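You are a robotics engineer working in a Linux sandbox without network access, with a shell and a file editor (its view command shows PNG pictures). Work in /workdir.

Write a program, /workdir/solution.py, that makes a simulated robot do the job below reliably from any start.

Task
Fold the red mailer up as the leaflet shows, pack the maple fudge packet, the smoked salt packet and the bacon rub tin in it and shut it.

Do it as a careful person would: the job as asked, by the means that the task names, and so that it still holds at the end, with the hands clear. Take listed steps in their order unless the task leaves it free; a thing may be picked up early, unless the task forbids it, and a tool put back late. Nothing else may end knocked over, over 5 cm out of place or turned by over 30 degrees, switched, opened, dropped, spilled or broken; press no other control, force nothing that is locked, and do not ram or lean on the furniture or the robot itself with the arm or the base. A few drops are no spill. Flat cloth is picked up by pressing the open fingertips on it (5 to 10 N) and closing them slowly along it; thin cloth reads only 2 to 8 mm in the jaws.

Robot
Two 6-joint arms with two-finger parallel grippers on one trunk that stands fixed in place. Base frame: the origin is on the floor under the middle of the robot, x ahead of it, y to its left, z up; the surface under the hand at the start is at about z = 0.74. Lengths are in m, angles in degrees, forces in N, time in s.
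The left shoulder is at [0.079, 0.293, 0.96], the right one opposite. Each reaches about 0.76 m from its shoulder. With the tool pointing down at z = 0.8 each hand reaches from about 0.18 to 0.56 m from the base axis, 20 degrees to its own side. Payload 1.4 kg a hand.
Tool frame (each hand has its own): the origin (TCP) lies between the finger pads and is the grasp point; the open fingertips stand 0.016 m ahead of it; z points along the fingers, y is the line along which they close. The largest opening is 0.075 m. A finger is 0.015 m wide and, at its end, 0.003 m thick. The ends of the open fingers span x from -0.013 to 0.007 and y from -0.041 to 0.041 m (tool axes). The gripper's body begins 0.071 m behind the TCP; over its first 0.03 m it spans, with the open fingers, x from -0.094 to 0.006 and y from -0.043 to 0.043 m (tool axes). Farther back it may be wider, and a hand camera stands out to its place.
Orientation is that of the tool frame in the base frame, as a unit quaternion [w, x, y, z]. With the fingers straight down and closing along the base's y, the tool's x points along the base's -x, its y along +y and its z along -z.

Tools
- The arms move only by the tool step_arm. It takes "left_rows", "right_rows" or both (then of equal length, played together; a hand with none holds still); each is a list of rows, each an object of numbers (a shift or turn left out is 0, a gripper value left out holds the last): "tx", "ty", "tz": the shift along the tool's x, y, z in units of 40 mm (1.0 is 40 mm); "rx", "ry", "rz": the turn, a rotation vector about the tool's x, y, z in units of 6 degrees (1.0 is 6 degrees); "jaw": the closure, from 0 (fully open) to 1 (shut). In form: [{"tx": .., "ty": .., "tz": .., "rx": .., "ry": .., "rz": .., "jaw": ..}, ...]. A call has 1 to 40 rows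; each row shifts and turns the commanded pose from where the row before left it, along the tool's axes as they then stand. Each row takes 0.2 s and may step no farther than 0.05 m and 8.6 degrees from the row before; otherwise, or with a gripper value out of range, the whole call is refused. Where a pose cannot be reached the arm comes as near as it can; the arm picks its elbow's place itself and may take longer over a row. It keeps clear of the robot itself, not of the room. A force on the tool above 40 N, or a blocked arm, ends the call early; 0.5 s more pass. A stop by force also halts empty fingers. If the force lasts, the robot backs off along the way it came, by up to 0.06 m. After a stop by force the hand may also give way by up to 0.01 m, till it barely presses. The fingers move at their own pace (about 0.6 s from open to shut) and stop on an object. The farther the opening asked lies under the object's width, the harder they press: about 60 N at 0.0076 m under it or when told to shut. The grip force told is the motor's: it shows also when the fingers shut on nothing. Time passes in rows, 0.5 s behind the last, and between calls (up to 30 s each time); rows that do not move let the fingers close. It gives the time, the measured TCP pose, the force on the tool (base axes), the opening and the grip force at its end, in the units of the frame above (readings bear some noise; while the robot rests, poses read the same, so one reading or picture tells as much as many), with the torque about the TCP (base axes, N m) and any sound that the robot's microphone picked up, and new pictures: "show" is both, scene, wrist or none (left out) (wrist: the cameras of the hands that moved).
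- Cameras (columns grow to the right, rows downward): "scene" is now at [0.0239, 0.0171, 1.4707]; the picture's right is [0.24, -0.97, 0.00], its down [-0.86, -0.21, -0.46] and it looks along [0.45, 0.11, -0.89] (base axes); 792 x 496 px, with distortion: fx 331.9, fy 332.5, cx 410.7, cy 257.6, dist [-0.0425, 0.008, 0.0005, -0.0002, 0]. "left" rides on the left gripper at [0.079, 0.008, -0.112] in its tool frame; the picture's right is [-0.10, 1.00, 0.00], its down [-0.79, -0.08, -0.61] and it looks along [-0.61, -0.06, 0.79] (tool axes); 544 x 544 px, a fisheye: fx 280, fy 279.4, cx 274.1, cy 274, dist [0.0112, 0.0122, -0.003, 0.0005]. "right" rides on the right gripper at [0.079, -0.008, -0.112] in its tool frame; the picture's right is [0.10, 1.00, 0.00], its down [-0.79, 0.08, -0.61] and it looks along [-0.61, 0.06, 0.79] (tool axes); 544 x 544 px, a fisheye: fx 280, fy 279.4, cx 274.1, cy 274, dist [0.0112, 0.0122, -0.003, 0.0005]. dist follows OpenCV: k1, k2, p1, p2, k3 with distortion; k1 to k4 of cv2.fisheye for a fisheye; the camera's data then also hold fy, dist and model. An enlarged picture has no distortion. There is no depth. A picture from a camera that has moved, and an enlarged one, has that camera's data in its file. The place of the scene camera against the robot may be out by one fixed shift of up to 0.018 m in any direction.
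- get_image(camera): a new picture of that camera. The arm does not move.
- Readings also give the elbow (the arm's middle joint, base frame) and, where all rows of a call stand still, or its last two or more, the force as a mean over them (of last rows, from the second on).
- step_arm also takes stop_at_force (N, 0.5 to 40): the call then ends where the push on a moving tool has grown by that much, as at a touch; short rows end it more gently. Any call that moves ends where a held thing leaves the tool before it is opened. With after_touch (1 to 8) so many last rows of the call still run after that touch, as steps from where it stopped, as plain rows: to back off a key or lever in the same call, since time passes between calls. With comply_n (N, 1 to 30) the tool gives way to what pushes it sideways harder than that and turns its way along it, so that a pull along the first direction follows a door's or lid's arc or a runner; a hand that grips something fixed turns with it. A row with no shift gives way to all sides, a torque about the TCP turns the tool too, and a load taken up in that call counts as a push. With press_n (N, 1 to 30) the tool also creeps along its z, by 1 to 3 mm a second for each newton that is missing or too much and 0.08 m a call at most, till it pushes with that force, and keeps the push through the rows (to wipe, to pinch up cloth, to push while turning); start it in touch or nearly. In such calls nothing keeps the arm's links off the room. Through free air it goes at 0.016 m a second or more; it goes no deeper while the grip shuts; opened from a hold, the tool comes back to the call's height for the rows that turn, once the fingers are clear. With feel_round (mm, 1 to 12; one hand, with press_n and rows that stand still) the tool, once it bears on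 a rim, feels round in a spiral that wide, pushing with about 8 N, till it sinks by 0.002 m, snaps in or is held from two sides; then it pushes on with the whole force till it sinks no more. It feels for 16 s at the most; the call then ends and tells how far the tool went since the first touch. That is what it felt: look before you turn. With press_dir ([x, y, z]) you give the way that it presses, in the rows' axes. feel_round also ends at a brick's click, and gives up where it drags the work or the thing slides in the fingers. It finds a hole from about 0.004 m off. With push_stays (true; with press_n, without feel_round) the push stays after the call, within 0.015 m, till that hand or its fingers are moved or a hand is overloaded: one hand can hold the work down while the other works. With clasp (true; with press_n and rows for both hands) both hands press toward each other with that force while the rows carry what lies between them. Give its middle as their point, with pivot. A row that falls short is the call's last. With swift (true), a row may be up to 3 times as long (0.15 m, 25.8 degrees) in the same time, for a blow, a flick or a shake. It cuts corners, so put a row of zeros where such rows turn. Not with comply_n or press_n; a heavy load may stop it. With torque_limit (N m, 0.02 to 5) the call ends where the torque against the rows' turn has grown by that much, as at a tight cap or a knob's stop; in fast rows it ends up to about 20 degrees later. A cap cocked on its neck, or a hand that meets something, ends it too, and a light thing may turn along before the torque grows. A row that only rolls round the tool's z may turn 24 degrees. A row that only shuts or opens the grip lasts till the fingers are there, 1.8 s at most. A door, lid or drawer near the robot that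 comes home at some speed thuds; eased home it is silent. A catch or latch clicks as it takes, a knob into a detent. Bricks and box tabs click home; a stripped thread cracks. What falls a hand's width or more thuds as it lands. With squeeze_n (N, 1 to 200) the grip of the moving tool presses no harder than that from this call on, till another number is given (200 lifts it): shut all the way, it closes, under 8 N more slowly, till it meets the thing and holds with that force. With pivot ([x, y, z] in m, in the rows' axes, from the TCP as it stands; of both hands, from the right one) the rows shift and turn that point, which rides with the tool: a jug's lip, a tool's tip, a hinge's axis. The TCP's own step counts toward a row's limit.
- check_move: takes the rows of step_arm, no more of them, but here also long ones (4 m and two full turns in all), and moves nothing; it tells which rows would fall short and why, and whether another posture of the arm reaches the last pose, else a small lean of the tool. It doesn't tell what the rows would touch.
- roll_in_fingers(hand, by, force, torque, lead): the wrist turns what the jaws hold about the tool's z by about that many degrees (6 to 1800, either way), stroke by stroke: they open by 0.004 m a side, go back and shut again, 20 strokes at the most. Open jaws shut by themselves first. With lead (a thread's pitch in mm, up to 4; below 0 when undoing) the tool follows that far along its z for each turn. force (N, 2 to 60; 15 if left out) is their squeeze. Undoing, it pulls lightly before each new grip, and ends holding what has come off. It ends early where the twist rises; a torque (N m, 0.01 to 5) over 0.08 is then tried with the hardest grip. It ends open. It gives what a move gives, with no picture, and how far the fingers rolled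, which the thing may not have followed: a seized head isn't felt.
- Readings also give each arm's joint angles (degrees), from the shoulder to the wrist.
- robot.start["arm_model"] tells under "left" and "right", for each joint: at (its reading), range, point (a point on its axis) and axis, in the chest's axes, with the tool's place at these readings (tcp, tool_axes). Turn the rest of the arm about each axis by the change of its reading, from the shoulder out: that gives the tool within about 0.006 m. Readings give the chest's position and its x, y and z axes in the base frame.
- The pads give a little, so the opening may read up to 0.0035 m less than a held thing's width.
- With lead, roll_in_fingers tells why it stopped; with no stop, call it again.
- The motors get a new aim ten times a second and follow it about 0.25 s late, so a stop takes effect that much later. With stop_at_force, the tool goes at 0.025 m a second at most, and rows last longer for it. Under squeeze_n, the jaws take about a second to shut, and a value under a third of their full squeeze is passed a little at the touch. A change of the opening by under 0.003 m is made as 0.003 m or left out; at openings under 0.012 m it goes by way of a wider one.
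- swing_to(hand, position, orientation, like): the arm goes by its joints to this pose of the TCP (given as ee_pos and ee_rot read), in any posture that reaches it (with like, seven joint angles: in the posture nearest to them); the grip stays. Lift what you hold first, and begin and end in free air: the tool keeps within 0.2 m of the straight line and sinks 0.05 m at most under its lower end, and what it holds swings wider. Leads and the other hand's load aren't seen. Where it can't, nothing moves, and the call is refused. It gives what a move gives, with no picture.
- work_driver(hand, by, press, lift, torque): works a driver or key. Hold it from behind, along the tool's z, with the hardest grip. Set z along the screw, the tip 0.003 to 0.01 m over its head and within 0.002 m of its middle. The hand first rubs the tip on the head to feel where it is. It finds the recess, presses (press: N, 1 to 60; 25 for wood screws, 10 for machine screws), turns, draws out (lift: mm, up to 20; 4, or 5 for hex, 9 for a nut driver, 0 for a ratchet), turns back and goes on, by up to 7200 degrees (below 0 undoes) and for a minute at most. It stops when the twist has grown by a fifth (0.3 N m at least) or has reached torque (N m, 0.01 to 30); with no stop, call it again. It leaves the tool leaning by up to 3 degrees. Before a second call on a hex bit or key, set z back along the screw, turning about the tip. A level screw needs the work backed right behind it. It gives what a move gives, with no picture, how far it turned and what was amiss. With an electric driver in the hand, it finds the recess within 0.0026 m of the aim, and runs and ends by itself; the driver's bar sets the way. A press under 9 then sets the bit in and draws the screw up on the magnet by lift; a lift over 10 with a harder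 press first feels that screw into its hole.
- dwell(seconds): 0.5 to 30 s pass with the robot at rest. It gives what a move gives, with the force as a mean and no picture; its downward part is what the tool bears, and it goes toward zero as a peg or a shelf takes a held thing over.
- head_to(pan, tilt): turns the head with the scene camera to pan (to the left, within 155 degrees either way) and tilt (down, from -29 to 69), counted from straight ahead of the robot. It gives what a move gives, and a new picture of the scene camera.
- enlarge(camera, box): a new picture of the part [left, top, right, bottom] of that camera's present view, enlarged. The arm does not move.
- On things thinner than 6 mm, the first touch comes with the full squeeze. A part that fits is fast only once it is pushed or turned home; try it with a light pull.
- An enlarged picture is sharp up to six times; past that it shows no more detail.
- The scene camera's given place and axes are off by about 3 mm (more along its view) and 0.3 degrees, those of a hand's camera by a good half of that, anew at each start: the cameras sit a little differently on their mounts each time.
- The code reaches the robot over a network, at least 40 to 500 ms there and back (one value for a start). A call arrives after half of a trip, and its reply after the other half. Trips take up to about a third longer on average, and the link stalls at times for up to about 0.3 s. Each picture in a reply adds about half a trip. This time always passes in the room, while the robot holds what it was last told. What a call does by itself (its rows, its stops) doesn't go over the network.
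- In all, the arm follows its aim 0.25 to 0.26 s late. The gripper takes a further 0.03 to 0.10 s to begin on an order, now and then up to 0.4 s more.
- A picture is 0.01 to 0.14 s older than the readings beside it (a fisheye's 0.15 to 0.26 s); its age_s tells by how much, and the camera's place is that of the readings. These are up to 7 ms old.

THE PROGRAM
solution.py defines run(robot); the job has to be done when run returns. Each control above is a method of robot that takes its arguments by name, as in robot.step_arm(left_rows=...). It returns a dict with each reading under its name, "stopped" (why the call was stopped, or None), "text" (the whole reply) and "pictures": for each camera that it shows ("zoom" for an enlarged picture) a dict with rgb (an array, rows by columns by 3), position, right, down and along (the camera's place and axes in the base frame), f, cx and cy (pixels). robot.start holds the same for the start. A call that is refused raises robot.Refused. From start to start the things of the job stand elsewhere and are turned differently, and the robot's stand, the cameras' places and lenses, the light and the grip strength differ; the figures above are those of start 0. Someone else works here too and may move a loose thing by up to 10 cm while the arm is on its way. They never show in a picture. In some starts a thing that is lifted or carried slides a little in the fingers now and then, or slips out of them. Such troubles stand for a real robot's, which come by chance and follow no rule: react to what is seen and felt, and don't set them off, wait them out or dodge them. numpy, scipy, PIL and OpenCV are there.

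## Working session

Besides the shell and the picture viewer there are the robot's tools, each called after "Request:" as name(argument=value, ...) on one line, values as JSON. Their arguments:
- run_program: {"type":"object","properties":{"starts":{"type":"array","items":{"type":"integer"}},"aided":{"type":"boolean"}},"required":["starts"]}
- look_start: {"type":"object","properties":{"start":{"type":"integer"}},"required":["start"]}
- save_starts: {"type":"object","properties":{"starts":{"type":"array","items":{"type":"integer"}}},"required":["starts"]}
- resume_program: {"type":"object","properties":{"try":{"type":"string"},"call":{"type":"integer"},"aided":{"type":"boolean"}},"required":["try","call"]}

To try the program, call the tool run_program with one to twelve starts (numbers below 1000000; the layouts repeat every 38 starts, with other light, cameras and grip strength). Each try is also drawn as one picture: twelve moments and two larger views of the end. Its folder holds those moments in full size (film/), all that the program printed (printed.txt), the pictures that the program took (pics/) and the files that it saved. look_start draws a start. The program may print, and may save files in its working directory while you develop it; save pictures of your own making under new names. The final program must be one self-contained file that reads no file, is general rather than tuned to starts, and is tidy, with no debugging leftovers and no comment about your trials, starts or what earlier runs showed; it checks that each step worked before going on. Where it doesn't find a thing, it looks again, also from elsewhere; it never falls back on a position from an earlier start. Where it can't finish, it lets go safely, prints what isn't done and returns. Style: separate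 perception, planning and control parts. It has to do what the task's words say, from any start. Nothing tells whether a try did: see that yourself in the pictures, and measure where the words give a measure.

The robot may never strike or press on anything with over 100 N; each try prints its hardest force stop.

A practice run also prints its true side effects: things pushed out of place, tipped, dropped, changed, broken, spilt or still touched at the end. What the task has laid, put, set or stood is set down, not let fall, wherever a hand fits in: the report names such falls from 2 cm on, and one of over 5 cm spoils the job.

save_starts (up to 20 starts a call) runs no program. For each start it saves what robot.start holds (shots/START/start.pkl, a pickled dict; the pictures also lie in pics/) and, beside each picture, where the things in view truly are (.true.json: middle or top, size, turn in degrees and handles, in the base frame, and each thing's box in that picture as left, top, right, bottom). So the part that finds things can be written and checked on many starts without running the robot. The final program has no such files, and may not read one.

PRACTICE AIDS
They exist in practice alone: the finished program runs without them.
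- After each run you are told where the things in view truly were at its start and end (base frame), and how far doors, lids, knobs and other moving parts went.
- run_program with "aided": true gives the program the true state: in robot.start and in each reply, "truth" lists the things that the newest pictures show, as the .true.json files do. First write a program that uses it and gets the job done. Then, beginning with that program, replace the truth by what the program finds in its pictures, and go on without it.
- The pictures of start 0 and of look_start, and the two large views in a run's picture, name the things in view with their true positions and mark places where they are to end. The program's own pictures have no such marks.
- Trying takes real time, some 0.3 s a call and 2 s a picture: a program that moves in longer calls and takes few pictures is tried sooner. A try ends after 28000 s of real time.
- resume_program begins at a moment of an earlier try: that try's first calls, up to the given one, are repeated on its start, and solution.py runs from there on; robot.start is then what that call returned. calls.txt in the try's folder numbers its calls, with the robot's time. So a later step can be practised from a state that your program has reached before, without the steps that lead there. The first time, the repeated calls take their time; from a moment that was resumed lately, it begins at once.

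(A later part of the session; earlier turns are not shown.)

```bash
cd /workdir/dev; cat devtail.py; cat stages.py
```

```text
# ---------------------------------------------------------------- development harness
import os, sys, pickle, time, re, traceback
np.set_printoptions(precision=1, suppress=True, linewidth=200)
def variant(): return int(re.search(r'start(\d+)', os.path.basename(os.getcwd())).group(1)) // 38
def abbr(n): return ''.join(w[0] for w in n.split())
class Proxy:
    def __init__(s, robot):
        s._r, s.start, s.Refused, s.calls, s.truth, s.clock = robot, robot.start, robot.Refused, 0, {}, 0
        s._see(robot.start)
    def _see(s, r):
        s.clock = r.get('clock', s.clock)
        s.fresh = set()
        for t in r.get('truth', []): s.truth[t['name'].replace('red mailer ', '')] = t; s.fresh.add(t['name'].replace('red mailer ', ''))
    def __getattr__(s, n):
        f = getattr(s._r, n)
        def g(**kw):
            s.calls += 1; r = f(**kw); s._see(r)
            for l in r['text'].split('\n'):
                if re.search('sound|heard|leant|click|thud', l): print('   TEXT', s.calls, l[:200])
            if r.get('stopped'): print('   STOPPED', s.calls, r['stopped'][:90], r['left_contact_force'], r['right_contact_force'])
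            if n in ('get_image', 'enlarge') and JOB:
                J = JOB[0]
                pickle.dump(dict(camera=kw['camera'], data=list(r['pictures'].values())[0], state=state_of(J), truth=dict(s.truth)), open(f'p{s.calls:03d}.pkl', 'wb'))
            return r
        return g
JOB = []; MISSED = {}
def state_of(J):
    o = dict(state=J.tracker.state.copy(), cover=J.tracker.cover.copy(), arms={}, calls=J.robot.calls, extra=getattr(J, 'memory', {}))
    for h, a in J.body.arms.items():
        o['arms'][h] = {k: ((v.p, v.R) if isinstance(v, Pose) else v) for k, v in vars(a).items() if k != 'chain'}
    return o
def set_state(J, o):
    J.tracker.state, J.tracker.cover, J.robot.calls, J.memory = o['state'], o['cover'], o['calls'], o['extra']
    for h, a in J.body.arms.items():
        for k, v in o['arms'][h].items(): setattr(a, k, Pose(*v) if isinstance(v, tuple) else v)
def true_angles(J): return {n: t['now'] for n, t in J.robot.truth.items() if n in PANELS and 'now' in t}
def note(J, tag):
    if J.robot.truth and J.sight.overview: J.sight.mailer_picture()
    m = J.robot.truth.get('red mailer', {}); P = J.tracker.place; s = ''
    for h, a in J.body.arms.items():
        e = P.R.T @ (a.pose.p - a.goal.p)
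        if norm(e) > 2.5: s += f' {h[0]}err{e.round()}'
    print(f'[{J.robot.calls} {J.robot.clock:.0f}s] {tag}:', ' '.join(f'{abbr(n)}={v:.0f}' + '?' * (n not in J.robot.fresh) for n, v in sorted(true_angles(J).items(), key=lambda t: CREASES.index(t[0])) if abs(v) > 1.5),
          '| true', [round(1000 * v) for v in m.get('centre', [])], m.get('yaw'), m.get('tilt'), 'est', P.p[:2].round(), round(P.yaw, 1), s)
Job.note = note
def cheat(J):
    for n, v in true_angles(J).items():
        if abs(v - J.angle(n)) > 1.5: J.tracker.expect_angle(n, v, 1.0)
_fit = Tracker.fit
def fit(s, p):
    t = time.process_time(); r = _fit(s, p)
    if r < .7: print('   fit', JOB[0].robot.calls, p.camera, round(r, 2))
    return r
Tracker.fit = fit
_solve = Arm.solve
def solve(s, pose, q=None):
    q, m = _solve(s, pose, q)
    if m > 3 and sys._getframe(1).f_code.co_name.startswith('rows') and MISSED.get(JOB[0].robot.calls, 0) + 10 < m + 9:
        MISSED[JOB[0].robot.calls] = m + 10; print('   MISS', s.name, round(m), pose.p.round(), np.degrees(q).round())
    return q, m
Arm.solve = solve
def checkpoint(J, name):
    pickle.dump(dict(state_of(J), start={k: v for k, v in J.first.items() if k != 'pictures'}, overview=J.sight.overview.data, truth=J.robot.truth), open(f'c_{name}.pkl', 'wb'))
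    print('=== checkpoint', name, 'call', J.robot.calls)
def run(robot):
    sys.stdout = open('log.txt', 'w', buffering=1)
    robot = Proxy(robot); stages = list(STAGES)
    if RESUME:
        o = pickle.load(open(f'/workdir/runs/{RESUME[0]}/c_{RESUME[1]}.pkl', 'rb')); robot.start = o['start']; robot.truth = o['truth']
    J = Job(robot); J.first = robot.start; JOB.append(J)
    if RESUME:
        set_state(J, o); J.sight.overview = Picture('scene', o['overview'])
        stages = stages[[f.__name__ for f in stages].index(RESUME[1]) + 1:]
    try:
        for f in stages:
            f(J); checkpoint(J, f.__name__)
            if f.__name__ == STOP: break
    except Exception: traceback.print_exc(file=sys.stdout)
    note(J, 'end')
def s_raise(J): J.survey(); J.raise_front_wall()
def s_front(J):
    J.shift_mailer(Pose.flat(400,0,-112),J.MAIN_GRIP); J.crease_front_wall()
def s_start(J): J.start_back_wall(); J.note('started')
def s_lift(J): J.lift_back_wall(); J.note('lift done')
def s_back(J):
    J.crease_back_wall(); J.hands.stand_by(LEFT,RIGHT); J.sight.look('scene'); J.note(f"done {J.angle('front wall'):.0f} {J.angle('back wall'):.0f}")
def s_square(J):
    cheat(J); J.shift_mailer(Pose.flat(410,0,-90),J.holder(RIGHT)); J.hands.move(LEFT,[J.holder(RIGHT).pinch(88,10)],rest=2); J.note('held')
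def s_ears_r(J):
    [J.swing_ear(RIGHT,w) for w in ('back','back','front')]; J.hands.stand_by(RIGHT); J.hands.let_go(J.holder(RIGHT)); J.hands.stand_by(LEFT); J.sight.look('scene'); J.note(est(J))
def s_ears_l(J):
    cheat(J); g=J.holder(LEFT); J.hands.pinch(g); J.hands.move(RIGHT,[g.pinch(88,10)],rest=2)
    [J.swing_ear(LEFT,w) for w in ('back','back','front')]; J.hands.stand_by(LEFT); J.sight.look('scene'); J.note(est(J))
def est(J): return 'EST '+' '.join(f'{abbr(n)}={v:.0f}' for n,v in J.tracker.angles.items() if abs(v)>2)
def s_outer_l(J): cheat(J); J.right_back_wall(LEFT); cheat(J); J.raise_outer_wall(LEFT,FrontGrip(RIGHT,50,32,RIGHT))
def s_roll_l(J): J.roll_inner_wall(LEFT); J.hands.stand_by(LEFT); J.note('away')
def s_seat(J):
    h=J.hands; cheat(J); side=LEFT
    w=Way(standing_on(vec(side*93.5,0,68),stance(side,8,25,-90)),width=4)
    h.come_to(side,slack(w,40*Z)); h.move(side,[slack(w,8*Z),w],step=8,rest=2)
    for f in (5,10,15,20,25):
        J.body.heard=''
        h.move(side,[Way(w.pose,-f*Z)],rest=3); J.note(f'press {f}')
        if f==25: print(J.body.heard)
    h.withdraw(side,50*Z); h.stand_by(side); J.note('seated')
def s_side_r(J):
    h=J.hands; cheat(J); h.let_go(J.holder(LEFT)); h.stand_by(RIGHT); J.sight.look('scene'); g=J.holder(RIGHT); h.pinch(g)
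    J.raise_outer_wall(RIGHT,g); J.roll_inner_wall(RIGHT); J.seat_tabs(RIGHT); h.let_go(g); h.stand_by(LEFT,RIGHT); J.sight.look('scene'); J.note(est(J))
STAGES=[s_raise,s_front,s_start,s_lift,s_back,s_square,s_ears_r,s_ears_l,s_outer_l,s_roll_l,s_seat,s_side_r]
```

```bash
cd /workdir/dev; head -c 100 src/35_sight.py | od -c | head -3; sed -n 787,892p ../runs/040_start17/solution.py > src/35_sight.py; tail -5 src/35_sight.py; cat src/00_head.py src/10_model.py src/20_control.py
```

```text
0000000 200 004 225   D 264  \0  \0  \0  \0  \0  \0   } 224   ( 214 005
0000020   s   t   a   t   e 224 214 026   n   u   m   p   y   .   _   c
0000040   o   r   e   .   m   u   l   t   i   a   r   r   a   y 224 214
        if self.tracker.fit(picture) > Tracker.ENOUGH:
            return True
        return self.find_mailer() and (camera == "scene" or self.tracker.fit(picture) > Tracker.ENOUGH)


"""Folds the red mailer, packs the two packets and the tin in it and shuts it.

Lengths are in millimetres, angles in degrees and forces in newtons. The world frame is the
robot's base frame, lifted to the table top. The mailer's frame lies under the middle of its
bottom, with x to the right, y toward the lid and z up. A hand's frame is the tool frame, moved
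to the ends of the fingers.
"""
import itertools

import cv2
import numpy as np
from scipy.spatial.transform import Rotation

HANDS = ("left", "right")
TABLE_HEIGHT = 740.0
X, Y, Z = np.eye(3)


class Failure(Exception):
    """A step of the job could not be done."""


# ==========================================================================================
# Geometry
# ==========================================================================================

def vec(*values):
    return np.array(values, float)


def norm(v):
    return float(np.linalg.norm(v))


def unit(v):
    return np.asarray(v, float) / norm(v)


def sin(degrees):
    return np.sin(np.radians(degrees))


def cos(degrees):
    return np.cos(np.radians(degrees))


def tan(degrees):
    return np.tan(np.radians(degrees))


def wrap(degrees):
    return (degrees + 180.0) % 360.0 - 180.0


def bearing(v):
    return float(np.degrees(np.arctan2(v[1], v[0])))


def cross(a, b):
    return a[..., [1, 2, 0]] * b[..., [2, 0, 1]] - a[..., [2, 0, 1]] * b[..., [1, 2, 0]]


def skew(v):
    return np.array([[0.0, -v[2], v[1]], [v[2], 0.0, -v[0]], [-v[1], v[0], 0.0]])


def rot_exp(w):
    """Rotation matrix of a rotation vector in radians."""
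    angle = float(np.sqrt(w[0] * w[0] + w[1] * w[1] + w[2] * w[2]))
    if angle < 1e-12:
        return np.eye(3)
    k = skew(np.asarray(w) / angle)
    return np.eye(3) + np.sin(angle) * k + (1 - np.cos(angle)) * (k @ k)


def rot_log(R):
    """Rotation vector in radians of a rotation matrix."""
    v = np.array([R[2, 1] - R[1, 2], R[0, 2] - R[2, 0], R[1, 0] - R[0, 1]]) / 2
    sine, cosine = norm(v), (np.trace(R) - 1) / 2
    if cosine < -0.99:
        return Rotation.from_matrix(R).as_rotvec()
    return v if sine < 1e-9 else v * np.arctan2(sine, cosine) / sine


def turn(axis, degrees):
    return rot_exp(unit(axis) * np.radians(degrees))


def world_point(metres):
    """A point given in the robot's base frame, in the world frame."""
    return np.asarray(metres, float) * 1000 - TABLE_HEIGHT * Z


class Pose:
    """A rigid frame: origin p and axes R."""

    def __init__(self, p=(0, 0, 0), R=None):
        self.p = np.asarray(p, float)
        self.R = np.eye(3) if R is None else R

    @staticmethod
    def flat(x, y, yaw):
        return Pose((x, y, 0), turn(Z, yaw))

    @staticmethod
    def hinged(point, axis, degrees):
        """The motion that turns about an axis through a point."""
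        R = turn(axis, degrees)
        return Pose(point - R @ point, R)

    @property
    def yaw(self):
        return bearing(self.R[:, 0])

    def __matmul__(self, other):
        return Pose(self.p + self.R @ other.p, self.R @ other.R)

    def __call__(self, points):
        return np.asarray(points, float) @ self.R.T + self.p

    def inverse(self):
        return Pose(-self.R.T @ self.p, self.R.T)

    def shifted(self, shift):
        return Pose(self.p + shift, self.R)

    def nudged(self, twist):
        """Shifted by twist[:3] and turned about its own origin by twist[3:] (radians)."""
        return Pose(self.p + twist[:3], rot_exp(twist[3:]) @ self.R)

    def twist_to(self, other):
        return np.r_[other.p - self.p, rot_log(other.R @ self.R.T)]


# ==========================================================================================
# Models of the mailer and of the robot
# ==========================================================================================

CARD = 2.6
CREASE_TORQUE = 1.8  # N mm for each mm of a crease that is being bent
LEFT, RIGHT = -1, 1
SIDE_NAME = {LEFT: "left", RIGHT: "right"}


class Panel:
    """A stiff part of the blank: its outline as it lies flat, and the crease that carries it."""

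    def __init__(self, parent, hinge, outward, outline):
        self.parent = parent
        self.hinge = vec(*hinge, CARD / 2)
        self.outward = vec(*outward, 0)
        self.axis = cross(self.outward, Z)
        outline = np.array(outline, float)
        if np.sum(outline[:, 0] * np.roll(outline[:, 1], -1) - outline[:, 1] * np.roll(outline[:, 0], -1)) < 0:
            outline = outline[::-1]
        self.outline = np.c_[outline, np.full(len(outline), CARD / 2)]
        self.torque = CREASE_TORQUE * np.ptp(self.outline @ self.axis)


def mailer_panels():
    """The panels of the blank, each after the one that it hangs on."""
    def across(half):
        return half + [(-x, y) for x, y in half[::-1] if x]

    def along(half):
        return half + [(x, -y) for x, y in half[::-1]]

    panels = {
        "bottom": Panel(None, (0, 0), (1, 0), across([(98.3, -56.5), (98.3, 56.5)])),
        "front wall": Panel("bottom", (0, -56.5), (0, -1), across(
            [(0, -108.5), (6, -110.5), (9.5, -115), (10, -119), (95.3, -119), (95.3, -56.5)])),
        "back wall": Panel("bottom", (0, 56.5), (0, 1), across([(95.3, 56.5), (95.3, 119.6)])),
        "lid": Panel("back wall", (0, 119.6), (0, 1), across([(87.6, 119.6), (87.6, 229.3)])),
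        "tuck flap": Panel("lid", (0, 229.3), (0, 1), across(
            [(82.7, 229.3), (82.7, 263), (81, 271.5), (76.3, 278.7), (69, 283.5), (60.7, 285.2)])),
    }
    ear = [(95, 59.5), (143.5, 59.5), (147.5, 63.5), (147.5, 101.7), (122.5, 115.3), (95, 117.3)]
    wing = [(87.3, 121.5), (97, 123), (106, 127.5), (115, 134), (124, 143.5), (141.3, 168),
            (141.3, 203), (87.3, 222)]
    right_half = {
        "front ear": ("front wall", (95, -88), [(x, -y) for x, y in ear]),
        "back ear": ("back wall", (95, 88), ear),
        "outer wall": ("bottom", (98.3, 0), along([(98.3, 58), (161.4, 58)])),
        "wall top": ("outer wall", (161.4, 0), along([(161.4, 54), (168.1, 54)])),
        "inner wall": ("wall top", (168.1, 0), along([(168.1, 53.7), (230.4, 50.8)])),
        "lid wing": ("lid", (87.3, 175), wing),
    }
    for side, prefix in SIDE_NAME.items():
        for name, (parent, hinge, outline) in right_half.items():
            parent = f"{prefix} {parent}" if parent in right_half else parent
            panels[f"{prefix} {name}"] = Panel(parent, (side * hinge[0], hinge[1]), (side, 0),
                                               [(side * x, y) for x, y in outline])
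    return panels


PANELS = mailer_panels()
CREASES = [name for name in PANELS if name != "bottom"]


def part(side, name):
    return f"{SIDE_NAME[side]} {name}"


def fold(angles):
    """For each panel, the motion that takes it from the flat blank to its folded place."""
    motions = {"bottom": Pose()}
    for name in CREASES:
        panel, angle = PANELS[name], angles.get(name, 0.0)
        motions[name] = motions[panel.parent]
        if angle:
            motions[name] = motions[name] @ Pose.hinged(panel.hinge, panel.axis, angle)
    return motions


class Chain:
    """Kinematics of one arm as its motors read it. Joint angles are in radians."""

    JOINTS = [0, 1, 3, 4, 5, 6]
    FINGER_END = 16.0

    def __init__(self, model, chest):
        self.q0 = np.radians(model["at"])[self.JOINTS]
        self.limits = np.radians(model["range"])[self.JOINTS]
        self.points = chest(np.array(model["point"])[self.JOINTS] * 1000)
        self.axes = np.array([chest.R @ unit(model["axis"][i]) for i in self.JOINTS])
        axes = Rotation.from_matrix(np.array(model["tool_axes"]).T).as_matrix()
        self.hand = chest @ Pose(np.array(model["tcp"]) * 1000, axes) @ Pose(self.FINGER_END * Z)
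        self._k = np.array([skew(axis) for axis in self.axes])
        self._kk = self._k @ self._k

    def links(self, q):
        """The hand's pose, and a point on each joint's axis with the axis itself."""
        d = (q - self.q0)[:, None, None]
        turns = np.eye(3) + np.sin(d) * self._k + (1 - np.cos(d)) * self._kk
        R, t = np.eye(3), np.zeros(3)
        axes, points = np.empty((6, 3)), np.empty((6, 3))
        for i in range(6):
            axes[i], points[i] = R @ self.axes[i], R @ self.points[i] + t
            R = R @ turns[i]
            t = points[i] - R @ self.points[i]
        return Pose(t, R) @ self.hand, points, axes

    def forward(self, q):
        """The hand's pose and its Jacobian."""
        hand, points, axes = self.links(q)
        return hand, np.vstack([cross(axes, hand.p - points).T, axes.T])

    def inverse(self, goal, q, forward=None, margin=0.0):
        """The joint angles that come nearest to the goal from the guess q, and the miss."""
        forward = forward or self.forward
        weight = vec(1, 1, 1, 100, 100, 100)
        low, high = self.limits[:, 0] + margin, self.limits[:, 1] - margin
        q = np.clip(q, low, high)
        for _ in range(40):
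            hand, J = forward(q)
            error, J = hand.twist_to(goal) * weight, J * weight[:, None]
            slope = J.T @ error
            J = J * ~((q <= low) & (slope < 0) | (q >= high) & (slope > 0))
            step = np.linalg.solve(J.T @ J + (10 + 2 * norm(error)) * np.eye(6), J.T @ error)
            size = np.abs(step).max()
            if size < 2e-5:
                break
            q = np.clip(q + step * min(1.0, 0.4 / size), low, high)
        return q, norm(error)

    def guess(self, goal):
        """An elbow-up posture from which the inverse kinematics find the goal."""
        azimuth = np.radians(bearing(goal.p - self.points[0]))
        if self.axes[0][2] < 0:
            azimuth = -azimuth
        return np.r_[azimuth, np.radians([40, 85, 55, 90, 0])]


# ==========================================================================================
# Control
# ==========================================================================================

OPEN = 75.0


class Blocked(Failure):
    """The robot ended a motion early."""


class Lost(Blocked):
    """The robot ended a motion because something went out of the fingers."""


class Way:
    """A point of a hand's path: its pose, its opening, and the force and torque that it is to exert."""

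    def __init__(self, pose, force=(0, 0, 0), width=None, torque=(0, 0, 0)):
        self.pose, self.width = pose, width
        self.force, self.torque = np.asarray(force, float), np.asarray(torque, float)

    @property
    def load(self):
        return np.r_[self.force, self.torque]

    def seen_from(self, frame):
        """The same way, given in the frame in which `frame` places this one's."""
        return Way(frame @ self.pose, frame.R @ self.force, self.width, frame.R @ self.torque)


class Arm:
    """One arm. It turns paths into rows that allow for its soft and sticky joints."""

    STIFFNESS = vec(80, 80, 80, 10, 10, 10) * 1000
    DEAD_BAND = np.radians([0.35, 1.5, 0.95, 0.8, 0.8, 0.8])
    LIMIT_MARGIN, MOST_BEND = np.radians(2.0), np.radians(13.5)
    STAND_CORNER = vec(150, 153)
    FINGER_SPHERES = [(0, 1.5, -6, 8), (-4, 3, -17, 12), (-11, 4, -33, 18), (-6, 8, -55, 17), (-34, 8, -58, 22),
                      (-12, 10, -76, 21), (-42, 10, -78, 21), (-72, 10, -80, 21)]
    GRIPPER_SPHERES = [(x, y, -102, 27) for x in (-16, -44, -72) for y in (-22, 22)] + [
        (-44, 0, -135, 36), (-44, 0, -170, 36), (15, 0, -138, 15), (38, 0, -138, 15), (60, 0, -138, 15),
        (89, 0, -140, 24)]

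    def __init__(self, name, start):
        self.name = name
        chest = Pose(world_point(start["chest position"]), np.array(start["chest axes"]).T)
        self.chain = Chain(start["arm_model"][name], chest)
        self.joint_offsets, self.stand = np.zeros(6), Pose()
        self.bands = np.array([self.DEAD_BAND, self.DEAD_BAND])
        self.read(start)
        self.restart()
        self.width_sent = self.width

    def read(self, reply):
        w, x, y, z = reply[f"{self.name}_ee_rot"]
        tool = Pose(world_point(reply[f"{self.name}_ee_pos"]), Rotation.from_quat([x, y, z, w]).as_matrix())
        self.reading = tool @ Pose(Chain.FINGER_END * Z)
        joints = np.radians(reply[f"{self.name}_joint angles"])[Chain.JOINTS]
        self.q = self.chain.inverse(self.reading, joints)[0]
        self.width = reply[f"{self.name}_width"] * 1000
        self.sensed_force = np.array(reply[f"{self.name}_contact_force"], float)

    def restart(self):
        """Take the pose that is read as the one that is commanded."""
        self.aim, self.aim_q, self.goal_q = self.reading, self.q, self.q
        self.heading, self.load = np.zeros(6), np.zeros(6)

    def fell_short(self):
        """The robot has changed the command: reckon it from where the joints have got to."""
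        self.goal_q, self.load = self.q, np.zeros(6)
        self.aim_q = self.q + self.heading * self.DEAD_BAND
        self.aim = self.chain.forward(self.aim_q)[0]

    def forward(self, q):
        """The hand's true pose at these joint readings, and its Jacobian."""
        hand, J = self.chain.forward(q + self.joint_offsets)
        return self.stand @ hand, J

    @property
    def pose(self):
        return self.forward(self.q)[0]

    @property
    def goal(self):
        return self.forward(self.goal_q)[0]

    def solve(self, pose, q=None):
        """Joint readings for a true pose, and by how much they miss it."""
        return self.chain.inverse(pose, self.chain.guess(pose) if q is None else q, self.forward, self.LIMIT_MARGIN)

    def spheres(self, q=None, width=None, upper_arm=True):
        """Centres and radii of spheres that cover the arm and its gripper."""
        hand, points, axes = self.chain.links((self.q if q is None else q) + self.joint_offsets)
        half = (self.width if width is None else width) / 2
        gripper = [(x, side * (half + y), z, r) for side in (-1, 1) for x, y, z, r in self.FINGER_SPHERES]
        gripper = np.array(gripper + self.GRIPPER_SPHERES)
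        motor = points[4] + 30 * axes[4] * np.sign((points[4] - points[5]) @ axes[4])
        centres, radii = [hand(gripper[:, :3]), motor], [gripper[:, 3], [38]]
        for joint, count, radius in ((1, 6 * upper_arm, 50), (2, 7, 44), (3, 2, 40), (4, 2, 38)):
            centres.append(np.linspace(points[joint], points[joint + 1], count))
            radii.append(np.full(count, radius))
        return self.stand(np.vstack(centres)), np.concatenate(radii)

    def bend(self, q, load):
        """How far a load at the hand bends each joint."""
        return self.chain.forward(q)[1].T @ load / self.STIFFNESS

    def ease(self, ways, least=0.0):
        """How far the ways stay from the arm's limits, in about degrees; no use going on under `least`."""
        ease, q = 30.0, None
        for way in ways:
            q, miss = self.solve(way.pose, q)
            joints, (low, high) = np.degrees(q), np.degrees(self.chain.limits).T
            centres, radii = self.spheres(q, way.width, upper_arm=False)
            plate = np.hypot(*np.maximum(centres[:, [0, 2]] - self.STAND_CORNER, 0).T) - radii
            spare = np.degrees(self.MOST_BEND - np.abs(self.bend(q, way.load)).max())
            ease = min(ease, (joints - low).min() - 2, (high - joints).min() - 2, (joints[2] - 22) / 2, 146 - joints[2],
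                       80 - abs(joints[4] - 90), plate.min() / 2, 4 * spare + 6, 30 - 30 * miss)
            if ease < least:
                break
        return ease

    def rows_along(self, ways, step, swing):
        """Rows for straight lines from way to way, at most `step` mm and `swing` degrees each."""
        rows, pose, load, width = [], self.goal, self.load, self.width_sent
        for way in ways:
            twist, end_width = pose.twist_to(way.pose), width if way.width is None else way.width
            count = int(max(norm(twist[:3]) / step, np.degrees(norm(twist[3:])) / swing,
                            norm(way.force - load[:3]) / 5, abs(end_width - width) / 25) + 0.99) or 1
            for share in np.arange(1, count + 1) / count:
                q = self.solve(pose.nudged(twist * share), self.goal_q)[0]
                rows += self._rows_to(q, load + (way.load - load) * share)
                self._set_width(rows[-1], width + (end_width - width) * share, share == 1)
            pose, load, width = way.pose, way.load, end_width
        return rows

    def rows_by_joints(self, ways, step, swing):
        """Rows for a journey through free air, on which the joints turn evenly."""
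        rows = []
        for way in ways:
            first, last = self.goal_q, self.solve(way.pose)[0]
            shift = norm(way.pose.p - self.goal.p)
            count = int(max(shift / step, np.degrees(np.abs(last - first).max()) / swing)) + 1
            begin = len(rows)
            for share in np.arange(1, count + 1) / count:
                rows += self._rows_to(first + (last - first) * share, way.load)
            if way.width is not None:
                self._set_width(rows[begin], way.width, True)
        return rows

    def _set_width(self, row, width, exact):
        if abs(width - self.width_sent) > (0.01 if exact else 3.5):
            self.width_sent = width
            row["jaw"] = float(np.clip(1 - width / OPEN, 0, 1))

    def _rows_to(self, q, load):
        """Aim beyond q by the joints' dead bands and by what the load bends them."""
        self.heading = np.clip(self.heading + (q - self.goal_q) / np.radians(0.15), -1, 1)
        self.goal_q, self.load = q, load
        bend = self.bend(q, load)
        bend *= min(1.0, self.MOST_BEND / (np.abs(bend).max() + 1e-9))
        aim_q = q + bend + self.heading * np.where(self.heading > 0, *self.bands)
        self.aim_q = np.clip(aim_q, *self.chain.limits.T)
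        aim = self.chain.forward(self.aim_q)[0]
        to_tool = Pose(-Chain.FINGER_END * Z)
        change = (self.aim @ to_tool).inverse() @ aim @ to_tool
        self.aim = aim
        spin = rot_log(change.R)
        count = int(max(norm(change.p) / 49, np.degrees(norm(spin)) / 8.5)) + 1
        rows = []
        for i in range(count):
            shift = rot_exp(spin * i / count).T @ change.p
            values = np.r_[shift / 40, np.degrees(spin) / 6] / count
            rows.append(dict(zip(("tx", "ty", "tz", "rx", "ry", "rz"), values.tolist())))
        return rows

    def learn_dead_bands(self):
        """At rest in free air, each joint trails its aim by its dead band."""
        trail = (self.aim_q - self.q) * self.heading
        for i in np.flatnonzero(np.abs(self.heading) == 1):
            band = self.bands[int(self.heading[i] < 0)]
            band[i] += 0.6 * (np.clip(trail[i], 0.2 * self.DEAD_BAND[i], 2 * self.DEAD_BAND[i]) - band[i])


class Body:
    """The robot: moves the two arms together and keeps their readings."""

    def __init__(self, robot):
        self.robot = robot
        self.arms = {name: Arm(name, robot.start) for name in HANDS}
        self.clicks = 0

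    def move(self, paths, step=12.0, swing=5.0, rest=1, **options):
        """Lead each hand in straight lines along its ways, then rest for some rows."""
        rows = {hand: self.arms[hand].rows_along(ways, step, swing) for hand, ways in paths.items()}
        self._play(rows, rest, **options)

    def travel(self, paths, step=35.0, swing=7.0, rest=2):
        """Take each hand through free air to its ways."""
        self._play({hand: self.arms[hand].rows_by_joints(ways, step, swing) for hand, ways in paths.items()}, rest)
        if rest >= 2:
            for hand in paths:
                self.arms[hand].learn_dead_bands()

    def wait(self, seconds):
        self._note(self.robot.dwell(seconds=seconds))

    def _play(self, rows, rest, **options):
        count = max(map(len, rows.values())) + rest
        rows = {hand: own + [{}] * (count - len(own)) for hand, own in rows.items()}
        for first in range(0, count, 40):
            reply = self.robot.step_arm(**{f"{hand}_rows": own[first:first + 40] for hand, own in rows.items()},
                                        **options)
            self._note(reply)
            if reply["stopped"]:
                self._restart(moving=rows)
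                raise (Lost if "left the tool" in reply["stopped"] else Blocked)(reply["stopped"])
            for hand in rows:
                if f"{hand} hand out of reach" in reply["text"]:
                    self.arms[hand].fell_short()
                    raise Blocked(f"the {hand} hand fell short")

    def _restart(self, moving):
        """A stop leaves both arms slack where they are. One that was holding takes up its load again."""
        holding = {hand: Way(arm.goal, arm.load[:3], None, arm.load[3:])
                   for hand, arm in self.arms.items() if hand not in moving and arm.load.any()}
        for arm in self.arms.values():
            arm.restart()
        for hand in moving:
            self.arms[hand].width_sent = self.arms[hand].width
        if holding:
            self.move({hand: [way] for hand, way in holding.items()})

    def _note(self, reply):
        self.clicks += sum(line.count("click") for line in reply["text"].splitlines() if line.startswith("heard"))
        for arm in self.arms.values():
            arm.read(reply)
```

```bash
cd /workdir/dev; cat src/30_vision.py src/35_sight.py
```

```text
# ==========================================================================================
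# Perception: pictures, and the fit of the mailer's model to them
# ==========================================================================================

RED = 0.23


class Picture:
    """One picture with its lens, and the camera's place as the robot gives it."""

    def __init__(self, camera, data):
        self.camera, self.data = camera, data
        self.given = Pose(world_point(data["position"]), np.stack([data["right"], data["down"], data["along"]], 1))
        self.pose = self.given
        self.focal = vec(data["f"], data.get("fy", data["f"]))
        self.centre = vec(data["cx"], data["cy"])
        self.rgb = cv2.GaussianBlur(data["rgb"].astype(np.float32), (0, 0), 0.8)
        self.size = vec(*self.rgb.shape[1::-1])
        total = self.rgb.sum(2)
        self.redness = (self.rgb[..., 0] - self.rgb[..., 1]) / (total + 15)
        self.shade = np.log(total + 15)

    def project(self, points):
        local = (points - self.pose.p) @ self.pose.R
        radius, depth = np.hypot(local[..., 0], local[..., 1]) + 1e-9, local[..., 2]
        k = self.data.get("dist", np.zeros(4))
        if self.data.get("model") == "fisheye":
            angle = np.arctan2(radius, depth)
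            scale = angle * np.polyval([k[3], k[2], k[1], k[0], 1], angle ** 2) / radius
        else:
            depth = np.maximum(depth, 1.0)
            scale = np.polyval([k[1], k[0], 1], np.minimum(radius / depth, 2) ** 2) / depth
        return local[..., :2] * scale[..., None] * self.focal + self.centre

    def contains(self, pixels, margin=3):
        inside = ((pixels > margin) & (pixels < self.size - 1 - margin)).all(-1)
        if self.data.get("model") == "fisheye":
            inside &= np.linalg.norm(pixels - self.centre, axis=-1) < 1.07 * self.focal[0]
        return inside

    @staticmethod
    def sample(image, pixels):
        pixels = pixels.astype(np.float32)
        return cv2.remap(image, pixels[..., 0], pixels[..., 1], cv2.INTER_LINEAR, borderMode=cv2.BORDER_REPLICATE)


def inside_outline(points, outline):
    """Which of the points lie inside the polygon, going by x and y."""
    a, b = outline, np.roll(outline, -1, 0)
    x, y = points[:, None, 0], points[:, None, 1]
    crossing = a[:, 0] + (y - a[:, 1]) * (b[:, 0] - a[:, 0]) / (b[:, 1] - a[:, 1] + 1e-9)
    return (((a[:, 1] > y) != (b[:, 1] > y)) & (x < crossing)).sum(1) % 2 == 1


def first_hits(eye, rays, places):
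    """How far each ray goes till it meets a panel, and that panel's normal."""
    distance, normal = np.full(len(rays), np.inf), np.zeros_like(rays)
    for name, place in places.items():
        outline = PANELS[name].outline
        origin, local = place.inverse()(eye), rays @ place.R
        reach = (CARD / 2 - origin[2]) / (local[:, 2] + 1e-12)
        points = origin + local * reach[:, None]
        near = (points[:, :2] > outline[:, :2].min(0)) & (points[:, :2] < outline[:, :2].max(0))
        hit = np.flatnonzero(near.all(1) & (reach > 0) & (reach < distance))
        hit = hit[inside_outline(points[hit], outline)]
        distance[hit], normal[hit] = reach[hit], place.R[:, 2]
    return distance, normal


def hidden_by(spheres, eye, points):
    """Which of the points the eye cannot see for the spheres."""
    centres, radii = spheres
    distance = np.linalg.norm(points - eye, axis=1)
    along = (points - eye) / distance[:, None] @ (centres - eye).T
    off = np.sum((centres - eye) ** 2, 1) - along ** 2
    around_eye = np.linalg.norm(centres - eye, axis=1) < radii + 20
    return ((off < radii ** 2) & (along > 0) & (along < distance[:, None]) & ~around_eye).any(1)


def outline_samples(outline, spacing=4.0):
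    """Points along a polygon's sides, clear of its corners, and the outward normals there."""
    points, normals = [], []
    for a, b in zip(outline, np.roll(outline, -1, 0)):
        count = int(norm(b - a) / spacing) - 1
        if count > 0:
            points += list(np.linspace(a, b, count + 2)[1:-1])
            normals += [unit(cross(b - a, Z))] * count
    return np.array(points), np.array(normals)


EDGE_SAMPLES = {name: outline_samples(panel.outline) for name, panel in PANELS.items()}


class Edges:
    """The points on the panels' edges that a picture should show."""

    def __init__(self, picture, places, spheres, names=PANELS):
        eye = picture.pose.p
        points = np.vstack([places[name](EDGE_SAMPLES[name][0]) for name in names])
        outward = np.vstack([EDGE_SAMPLES[name][1] @ places[name].R.T for name in names])
        counts = [len(EDGE_SAMPLES[name][0]) for name in names]
        normal = np.repeat([places[name].R[:, 2] for name in names], counts, 0)
        panel = np.repeat(list(names), counts)

        distance = np.linalg.norm(points - eye, axis=1)
        rays = (points - eye) / distance[:, None]
        away = cross(rays, cross(outward, normal))
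        facing = np.linalg.norm(away, axis=1)
        away *= (np.sign(np.sum(away * outward, 1)) / (facing + 1e-9))[:, None]
        rim = normal * np.sign(np.sum(normal * away, 1))[:, None] * CARD / 2
        beside = points + rim + 2.5 * away - eye
        behind, behind_normal = first_hits(eye, beside / np.linalg.norm(beside, axis=1)[:, None], places)
        on_red = np.isfinite(behind)
        same_face = (np.abs(np.sum(behind_normal * normal, 1)) > 0.8) & (behind < distance + 14)
        seen = (first_hits(eye, rays, places)[0] > distance - 5) & (behind > distance - 12) & ~same_face
        points = points + rim * ~on_red[:, None]
        seen &= (facing > 0.3) & picture.contains(picture.project(points), 6) & ~hidden_by(spheres, eye, points)

        self.points, self.on_red, self.panel = points[seen], on_red[seen], panel[seen]
        self.pixels = picture.project(self.points)
        slopes = np.stack([picture.project(self.points + 0.05 * axis) - self.pixels for axis in (X, Y, Z)], 2) / 0.05
        along = np.einsum("nij,nj->ni", slopes, cross(outward, normal)[seen])
        across = along[:, ::-1] * [1, -1] / (np.linalg.norm(along, axis=1)[:, None] + 1e-12)
        self.across = across * np.sign(np.einsum("ni,nij,nj->n", across, slopes, away[seen]))[:, None]
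        self.gradient = np.einsum("ni,nij->nj", self.across, slopes)
        self.scale = np.linalg.norm(self.gradient, axis=1)

    def responses(self, picture, reach):
        """How well an edge of the expected kind shows at offsets across each point's edge."""
        offsets = np.arange(-reach - 3, reach + 3.1, 0.5)
        pixels = self.pixels[:, None] + offsets[:, None] * self.across[:, None]
        redness, shade = picture.sample(picture.redness, pixels), picture.sample(picture.shade, pixels)
        inner, outer = redness[:, :-12] > RED, redness[:, 12:] > RED
        rim = (redness[:, 4:-8] - redness[:, 8:-4]) * (inner & ~outer) / 0.15
        step = np.abs(shade[:, 4:-8] - shade[:, 8:-4]) * (inner & outer) / 0.15
        response = np.where(self.on_red[:, None], step, rim) * picture.contains(pixels[:, 6:-6])
        return offsets[6:-6], response

    def find(self, picture, reach):
        """For each point the offset of the best edge within its reach, and whether there is one."""
        offsets, response = self.responses(picture, int(reach.max()) + 1)
        peak = np.zeros_like(response, bool)
        peak[:, 1:-1] = (response[:, 1:-1] >= response[:, :-2]) & (response[:, 1:-1] > response[:, 2:])
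        nearness = np.exp(-0.5 * (offsets / reach[:, None]) ** 2) * (np.abs(offsets) <= reach[:, None])
        score = np.sqrt(np.clip(response, 0, 2)) * nearness * (peak & (response > 0.35))
        rows, best = np.arange(len(score)), np.clip(score.argmax(1), 1, len(offsets) - 2)
        before, at, after = (response[rows, best + i] for i in (-1, 0, 1))
        fraction = np.clip(0.5 * (before - after) / np.minimum(before - 2 * at + after, -1e-6), -1, 1)
        return offsets[best] + 0.5 * fraction, score.max(1) > 0


class Tracker:
    """One estimate of the mailer's place and creases and of the errors of cameras and arms.

    The state holds, in millimetres and radians: the mailer's x, y and yaw; its crease angles;
    the scene camera's error; for each arm the offsets of its joints, of its stand and of its
    camera; and the play in the joints of the arm that took the newest picture.
    """

    PLACE, SCENE, PLAY = slice(0, 3), slice(19, 25), slice(61, 67)
    CREASE = {name: 3 + i for i, name in enumerate(CREASES)}
    JOINTS = {"left": slice(25, 31), "right": slice(43, 49)}
    STAND = {"left": slice(31, 37), "right": slice(49, 55)}
    MOUNT = {"left": slice(37, 43), "right": slice(55, 61)}
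    PLAY_SPREAD = np.radians(0.12)
    STAND_PIVOT = vec(400, 0, 0)
    ENOUGH = 0.55

    def __init__(self, arms):
        self.arms = arms
        arm = np.r_[[np.radians(1.8)] * 6, [1.5] * 3, [0.004] * 3, [1.2] * 3, [0.003] * 3]
        spread = np.r_[100, 100, 1, [0.01] * len(CREASES), [9] * 3, [0.006] * 3, arm, arm, [self.PLAY_SPREAD] * 6]
        self.state, self.cover = np.zeros(len(spread)), np.diag(spread ** 2)

    @property
    def place(self):
        x, y, yaw = self.state[self.PLACE]
        return Pose.flat(x, y, np.degrees(yaw))

    @property
    def angles(self):
        return {name: float(np.degrees(self.state[i])) for name, i in self.CREASE.items()}

    def spread(self, crease):
        return float(np.degrees(np.sqrt(self.cover[self.CREASE[crease], self.CREASE[crease]])))

    def panel_places(self, angles=None):
        place = self.place
        return {name: place @ motion for name, motion in fold(angles or self.angles).items()}

    def spheres(self):
        centres, radii = zip(*(arm.spheres() for arm in self.arms.values()))
        return np.vstack(centres), np.concatenate(radii)

    def _forget(self, index, value, spread):
        self.cover[index, :] = self.cover[:, index] = 0
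        self.state[index], self.cover[index, index] = value, spread ** 2

    def expect_place(self, place, shift, swing):
        for i, (value, spread) in enumerate(zip((*place.p[:2], np.radians(place.yaw)),
                                                (shift, shift, np.radians(swing)))):
            self._forget(i, value, spread)

    def expect_angle(self, crease, angle, spread):
        self._forget(self.CREASE[crease], np.radians(angle), np.radians(spread))

    def loosen(self, shift=2.0, swing=1.0, bend=1.0):
        """Allow for small motions since the last picture."""
        self.cover[:19, :19] += np.diag(np.r_[shift, shift, np.radians(swing), [np.radians(bend)] * 16] ** 2)

    def place_camera(self, picture):
        """Set the picture's camera, and the arms, to where the estimate has them."""
        for hand, arm in self.arms.items():
            arm.joint_offsets = self.state[self.JOINTS[hand]].copy()
            arm.stand = Pose(self.STAND_PIVOT).nudged(self.state[self.STAND[hand]]) @ Pose(-self.STAND_PIVOT)
        if picture.camera == "scene":
            picture.pose = picture.given.nudged(self.state[self.SCENE])
        else:
            arm = self.arms[picture.camera]
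            mount = arm.reading.inverse() @ picture.given @ Pose().nudged(self.state[self.MOUNT[arm.name]])
            picture.pose = arm.forward(arm.q + self.state[self.PLAY])[0] @ mount

    def _jacobian(self, picture, edges, places):
        """How each edge point's offset in the picture changes with the state."""
        g, points = edges.gradient, edges.points
        H = np.zeros((len(points), len(self.state)))

        def about(pivot):
            return cross(points - pivot, g)

        H[:, :2], H[:, 2] = g[:, :2], about(self.place.p)[:, 2]
        carried = {name: edges.panel == name for name in PANELS}
        for name in CREASES[::-1]:
            panel, place = PANELS[name], places[name]
            H[:, self.CREASE[name]] = about(place(panel.hinge)) @ (place.R @ panel.axis) * carried[name]
            carried[panel.parent] = carried[panel.parent] | carried[name]
        if picture.camera == "scene":
            H[:, self.SCENE] = -np.c_[g, about(picture.pose.p)]
            return H
        hand, arm = picture.camera, self.arms[picture.camera]
        _, pivots, axes = arm.chain.links(arm.q + arm.joint_offsets)
        H[:, self.JOINTS[hand]] = H[:, self.PLAY] = -np.stack([about(p) @ a for p, a in zip(pivots, axes)], 1)
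        H[:, self.STAND[hand]] = -np.c_[g, about(self.STAND_PIVOT)]
        H[:, self.MOUNT[hand]] = -np.c_[g @ picture.pose.R, about(picture.pose.p) @ picture.pose.R]
        return H

    def fit(self, picture):
        """Fit the estimate to a picture. Gives the share of the expected edges that it shows.

        The estimate stays as it was where too few of them are found.
        """
        for index in range(self.PLAY.start, self.PLAY.stop):
            self._forget(index, 0.0, self.PLAY_SPREAD)
        prior, information = self.state.copy(), np.linalg.inv(self.cover)
        spheres, share = self.spheres(), 0.0
        for trust in (2.5, 1.6, 1.0, 0.5, 0.25, 0.1, 0.0):
            self.place_camera(picture)
            places = self.panel_places()
            edges = Edges(picture, places, spheres)
            if len(edges.points) < 40:
                share = 0.0
                break
            H = self._jacobian(picture, edges, places)
            noise = np.hypot(0.5, np.where(edges.on_red, 1.2, 0.4) * edges.scale)
            reach = np.clip(trust * np.sqrt(np.sum(H @ self.cover * H, 1)) + 2.5 * noise, 2, 50)
            offsets, found = edges.find(picture, reach)
            step = np.zeros(len(prior))
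            for width in (1.0, 0.7, 0.5, 0.35, 0.3):
                misfit = (offsets - H @ step) / np.maximum(width * reach, noise)
                weight = found / (1 + misfit ** 2) ** 2 / (3 * noise) ** 2
                posterior = information + (H.T * weight) @ H
                step = np.linalg.solve(posterior, H.T @ (weight * offsets) + information @ (prior - self.state))
            self.state = self.state + step
            share = float(np.mean((found & (np.abs(offsets - H @ step) < 2 * noise))[~edges.on_red]))
        if share > self.ENOUGH:
            self.cover = np.linalg.inv(posterior)
        else:
            self.state = prior
        self.state[self.PLAY] = 0
        self.place_camera(picture)
        return share


class TopView:
    """A grid on the table's plane; its rows run along x and its columns along y."""

    CELL = 4.0
    ORIGIN = vec(-100, -800)
    SHAPE = (290, 400)

    @classmethod
    def points(cls, height=0.0):
        rows, columns = np.indices(cls.SHAPE)
        return np.dstack([cls.ORIGIN[0] + cls.CELL * rows, cls.ORIGIN[1] + cls.CELL * columns,
                          np.full(cls.SHAPE, height)])

    @classmethod
    def mask(cls, polygons):
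        mask = np.zeros(cls.SHAPE, np.uint8)
        for polygon in polygons:
            corners = (polygon[:, :2] - cls.ORIGIN) / cls.CELL
            cv2.fillPoly(mask, [np.round(corners[:, ::-1] * 16).astype(np.int32)], 1, shift=4)
        return mask

    @classmethod
    def seen(cls, picture, spheres, height=0.0):
        """Which cells the picture shows, clear of the arms."""
        points = cls.points(height)
        hidden = hidden_by(spheres, picture.pose.p, points[::2, ::2].reshape(-1, 3))
        hidden = hidden.reshape(cls.SHAPE[0] // 2, -1).repeat(2, 0).repeat(2, 1)
        return picture.contains(picture.project(points)) & ~hidden


def disc(radius):
    return cv2.getStructuringElement(cv2.MORPH_ELLIPSE, (2 * radius + 1, 2 * radius + 1))


def match_mailer(picture, spheres, angles, around, swings):
    """Where the mailer's outline, turned by one of the swings, best fits the red in a picture."""
    eye = picture.pose.p
    red = picture.sample(picture.redness, picture.project(TopView.points())) > RED
    evidence = (np.where(red, 1, -1) * TopView.seen(picture, spheres)).astype(np.float32)
    outlines = [motion(PANELS[name].outline) for name, motion in fold(angles).items()]
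    best = (-1.0, around)
    for swing in swings:
        place = Pose.flat(*around.p[:2], around.yaw + swing)
        corners = [place(outline) for outline in outlines]
        inside = TopView.mask([eye + (c - eye) * (eye[2] / (eye[2] - c[:, 2:])) for c in corners])
        inside = cv2.morphologyEx(inside, cv2.MORPH_CLOSE, disc(1))
        fringe = cv2.dilate(inside, disc(5))
        left, top, width, height = cv2.boundingRect(fringe)
        template = (2.0 * inside - fringe)[top:top + height, left:left + width].astype(np.float32)
        scores = cv2.matchTemplate(evidence, template, cv2.TM_CCORR) / fringe.sum()
        _, score, _, (column, row) = cv2.minMaxLoc(scores)
        if score > best[0]:
            best = (score, place.shifted(TopView.CELL * vec(row - top, column - left, 0)))
    return best


class Sight:
    """Takes the pictures and keeps the estimate of the mailer up to date."""

    def __init__(self, robot, arms):
        self.robot, self.tracker = robot, Tracker(arms)
        self.overview = None

    def picture(self, camera):
        picture = Picture(camera, self.robot.get_image(camera=camera)["pictures"][camera])
        self.tracker.place_camera(picture)
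        if camera == "scene":
            self.overview = picture
        return picture

    def close_up(self, points, margin=10):
        """An enlarged picture of the scene around these points."""
        self.tracker.place_camera(self.overview)
        pixels, size = self.overview.project(points), self.overview.size
        low, high = pixels.min(0) - margin, pixels.max(0) + margin
        half = size / 2 * np.clip(((high - low) / size).max(), 1 / 6, 1)
        middle = np.clip((low + high) / 2, half, size - half)
        box = [int(v) for v in (*(middle - half), *(middle + half))]
        picture = Picture("scene", self.robot.enlarge(camera="scene", box=box)["pictures"]["zoom"])
        self.tracker.place_camera(picture)
        return picture

    def mailer_picture(self):
        places = self.tracker.panel_places()
        return self.close_up(np.vstack([place(PANELS[name].outline) for name, place in places.items()]))

    def find_mailer(self):
        """Search the whole table for the mailer as it is folded now."""
        picture, tracker = self.picture("scene"), self.tracker
        spheres, place = tracker.spheres(), Pose.flat(400, 0, 0)
        for swings in (np.arange(0, 360, 6), np.arange(-6, 7, 2), np.arange(-2, 3)):
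            score, place = match_mailer(picture, spheres, tracker.angles, place, swings)
        if score < 0.3:
            return False
        tracker.expect_place(place, 10, 3)
        return tracker.fit(picture) > Tracker.ENOUGH and tracker.fit(self.mailer_picture()) > Tracker.ENOUGH

    def look(self, camera, shift=2.0, swing=1.0):
        """Refine the estimate with one picture; search anew if the mailer is not where it was."""
        self.tracker.loosen(shift, swing)
        picture = self.mailer_picture() if camera == "scene" else self.picture(camera)
        if self.tracker.fit(picture) > Tracker.ENOUGH:
            return True
        return self.find_mailer() and (camera == "scene" or self.tracker.fit(picture) > Tracker.ENOUGH)
```

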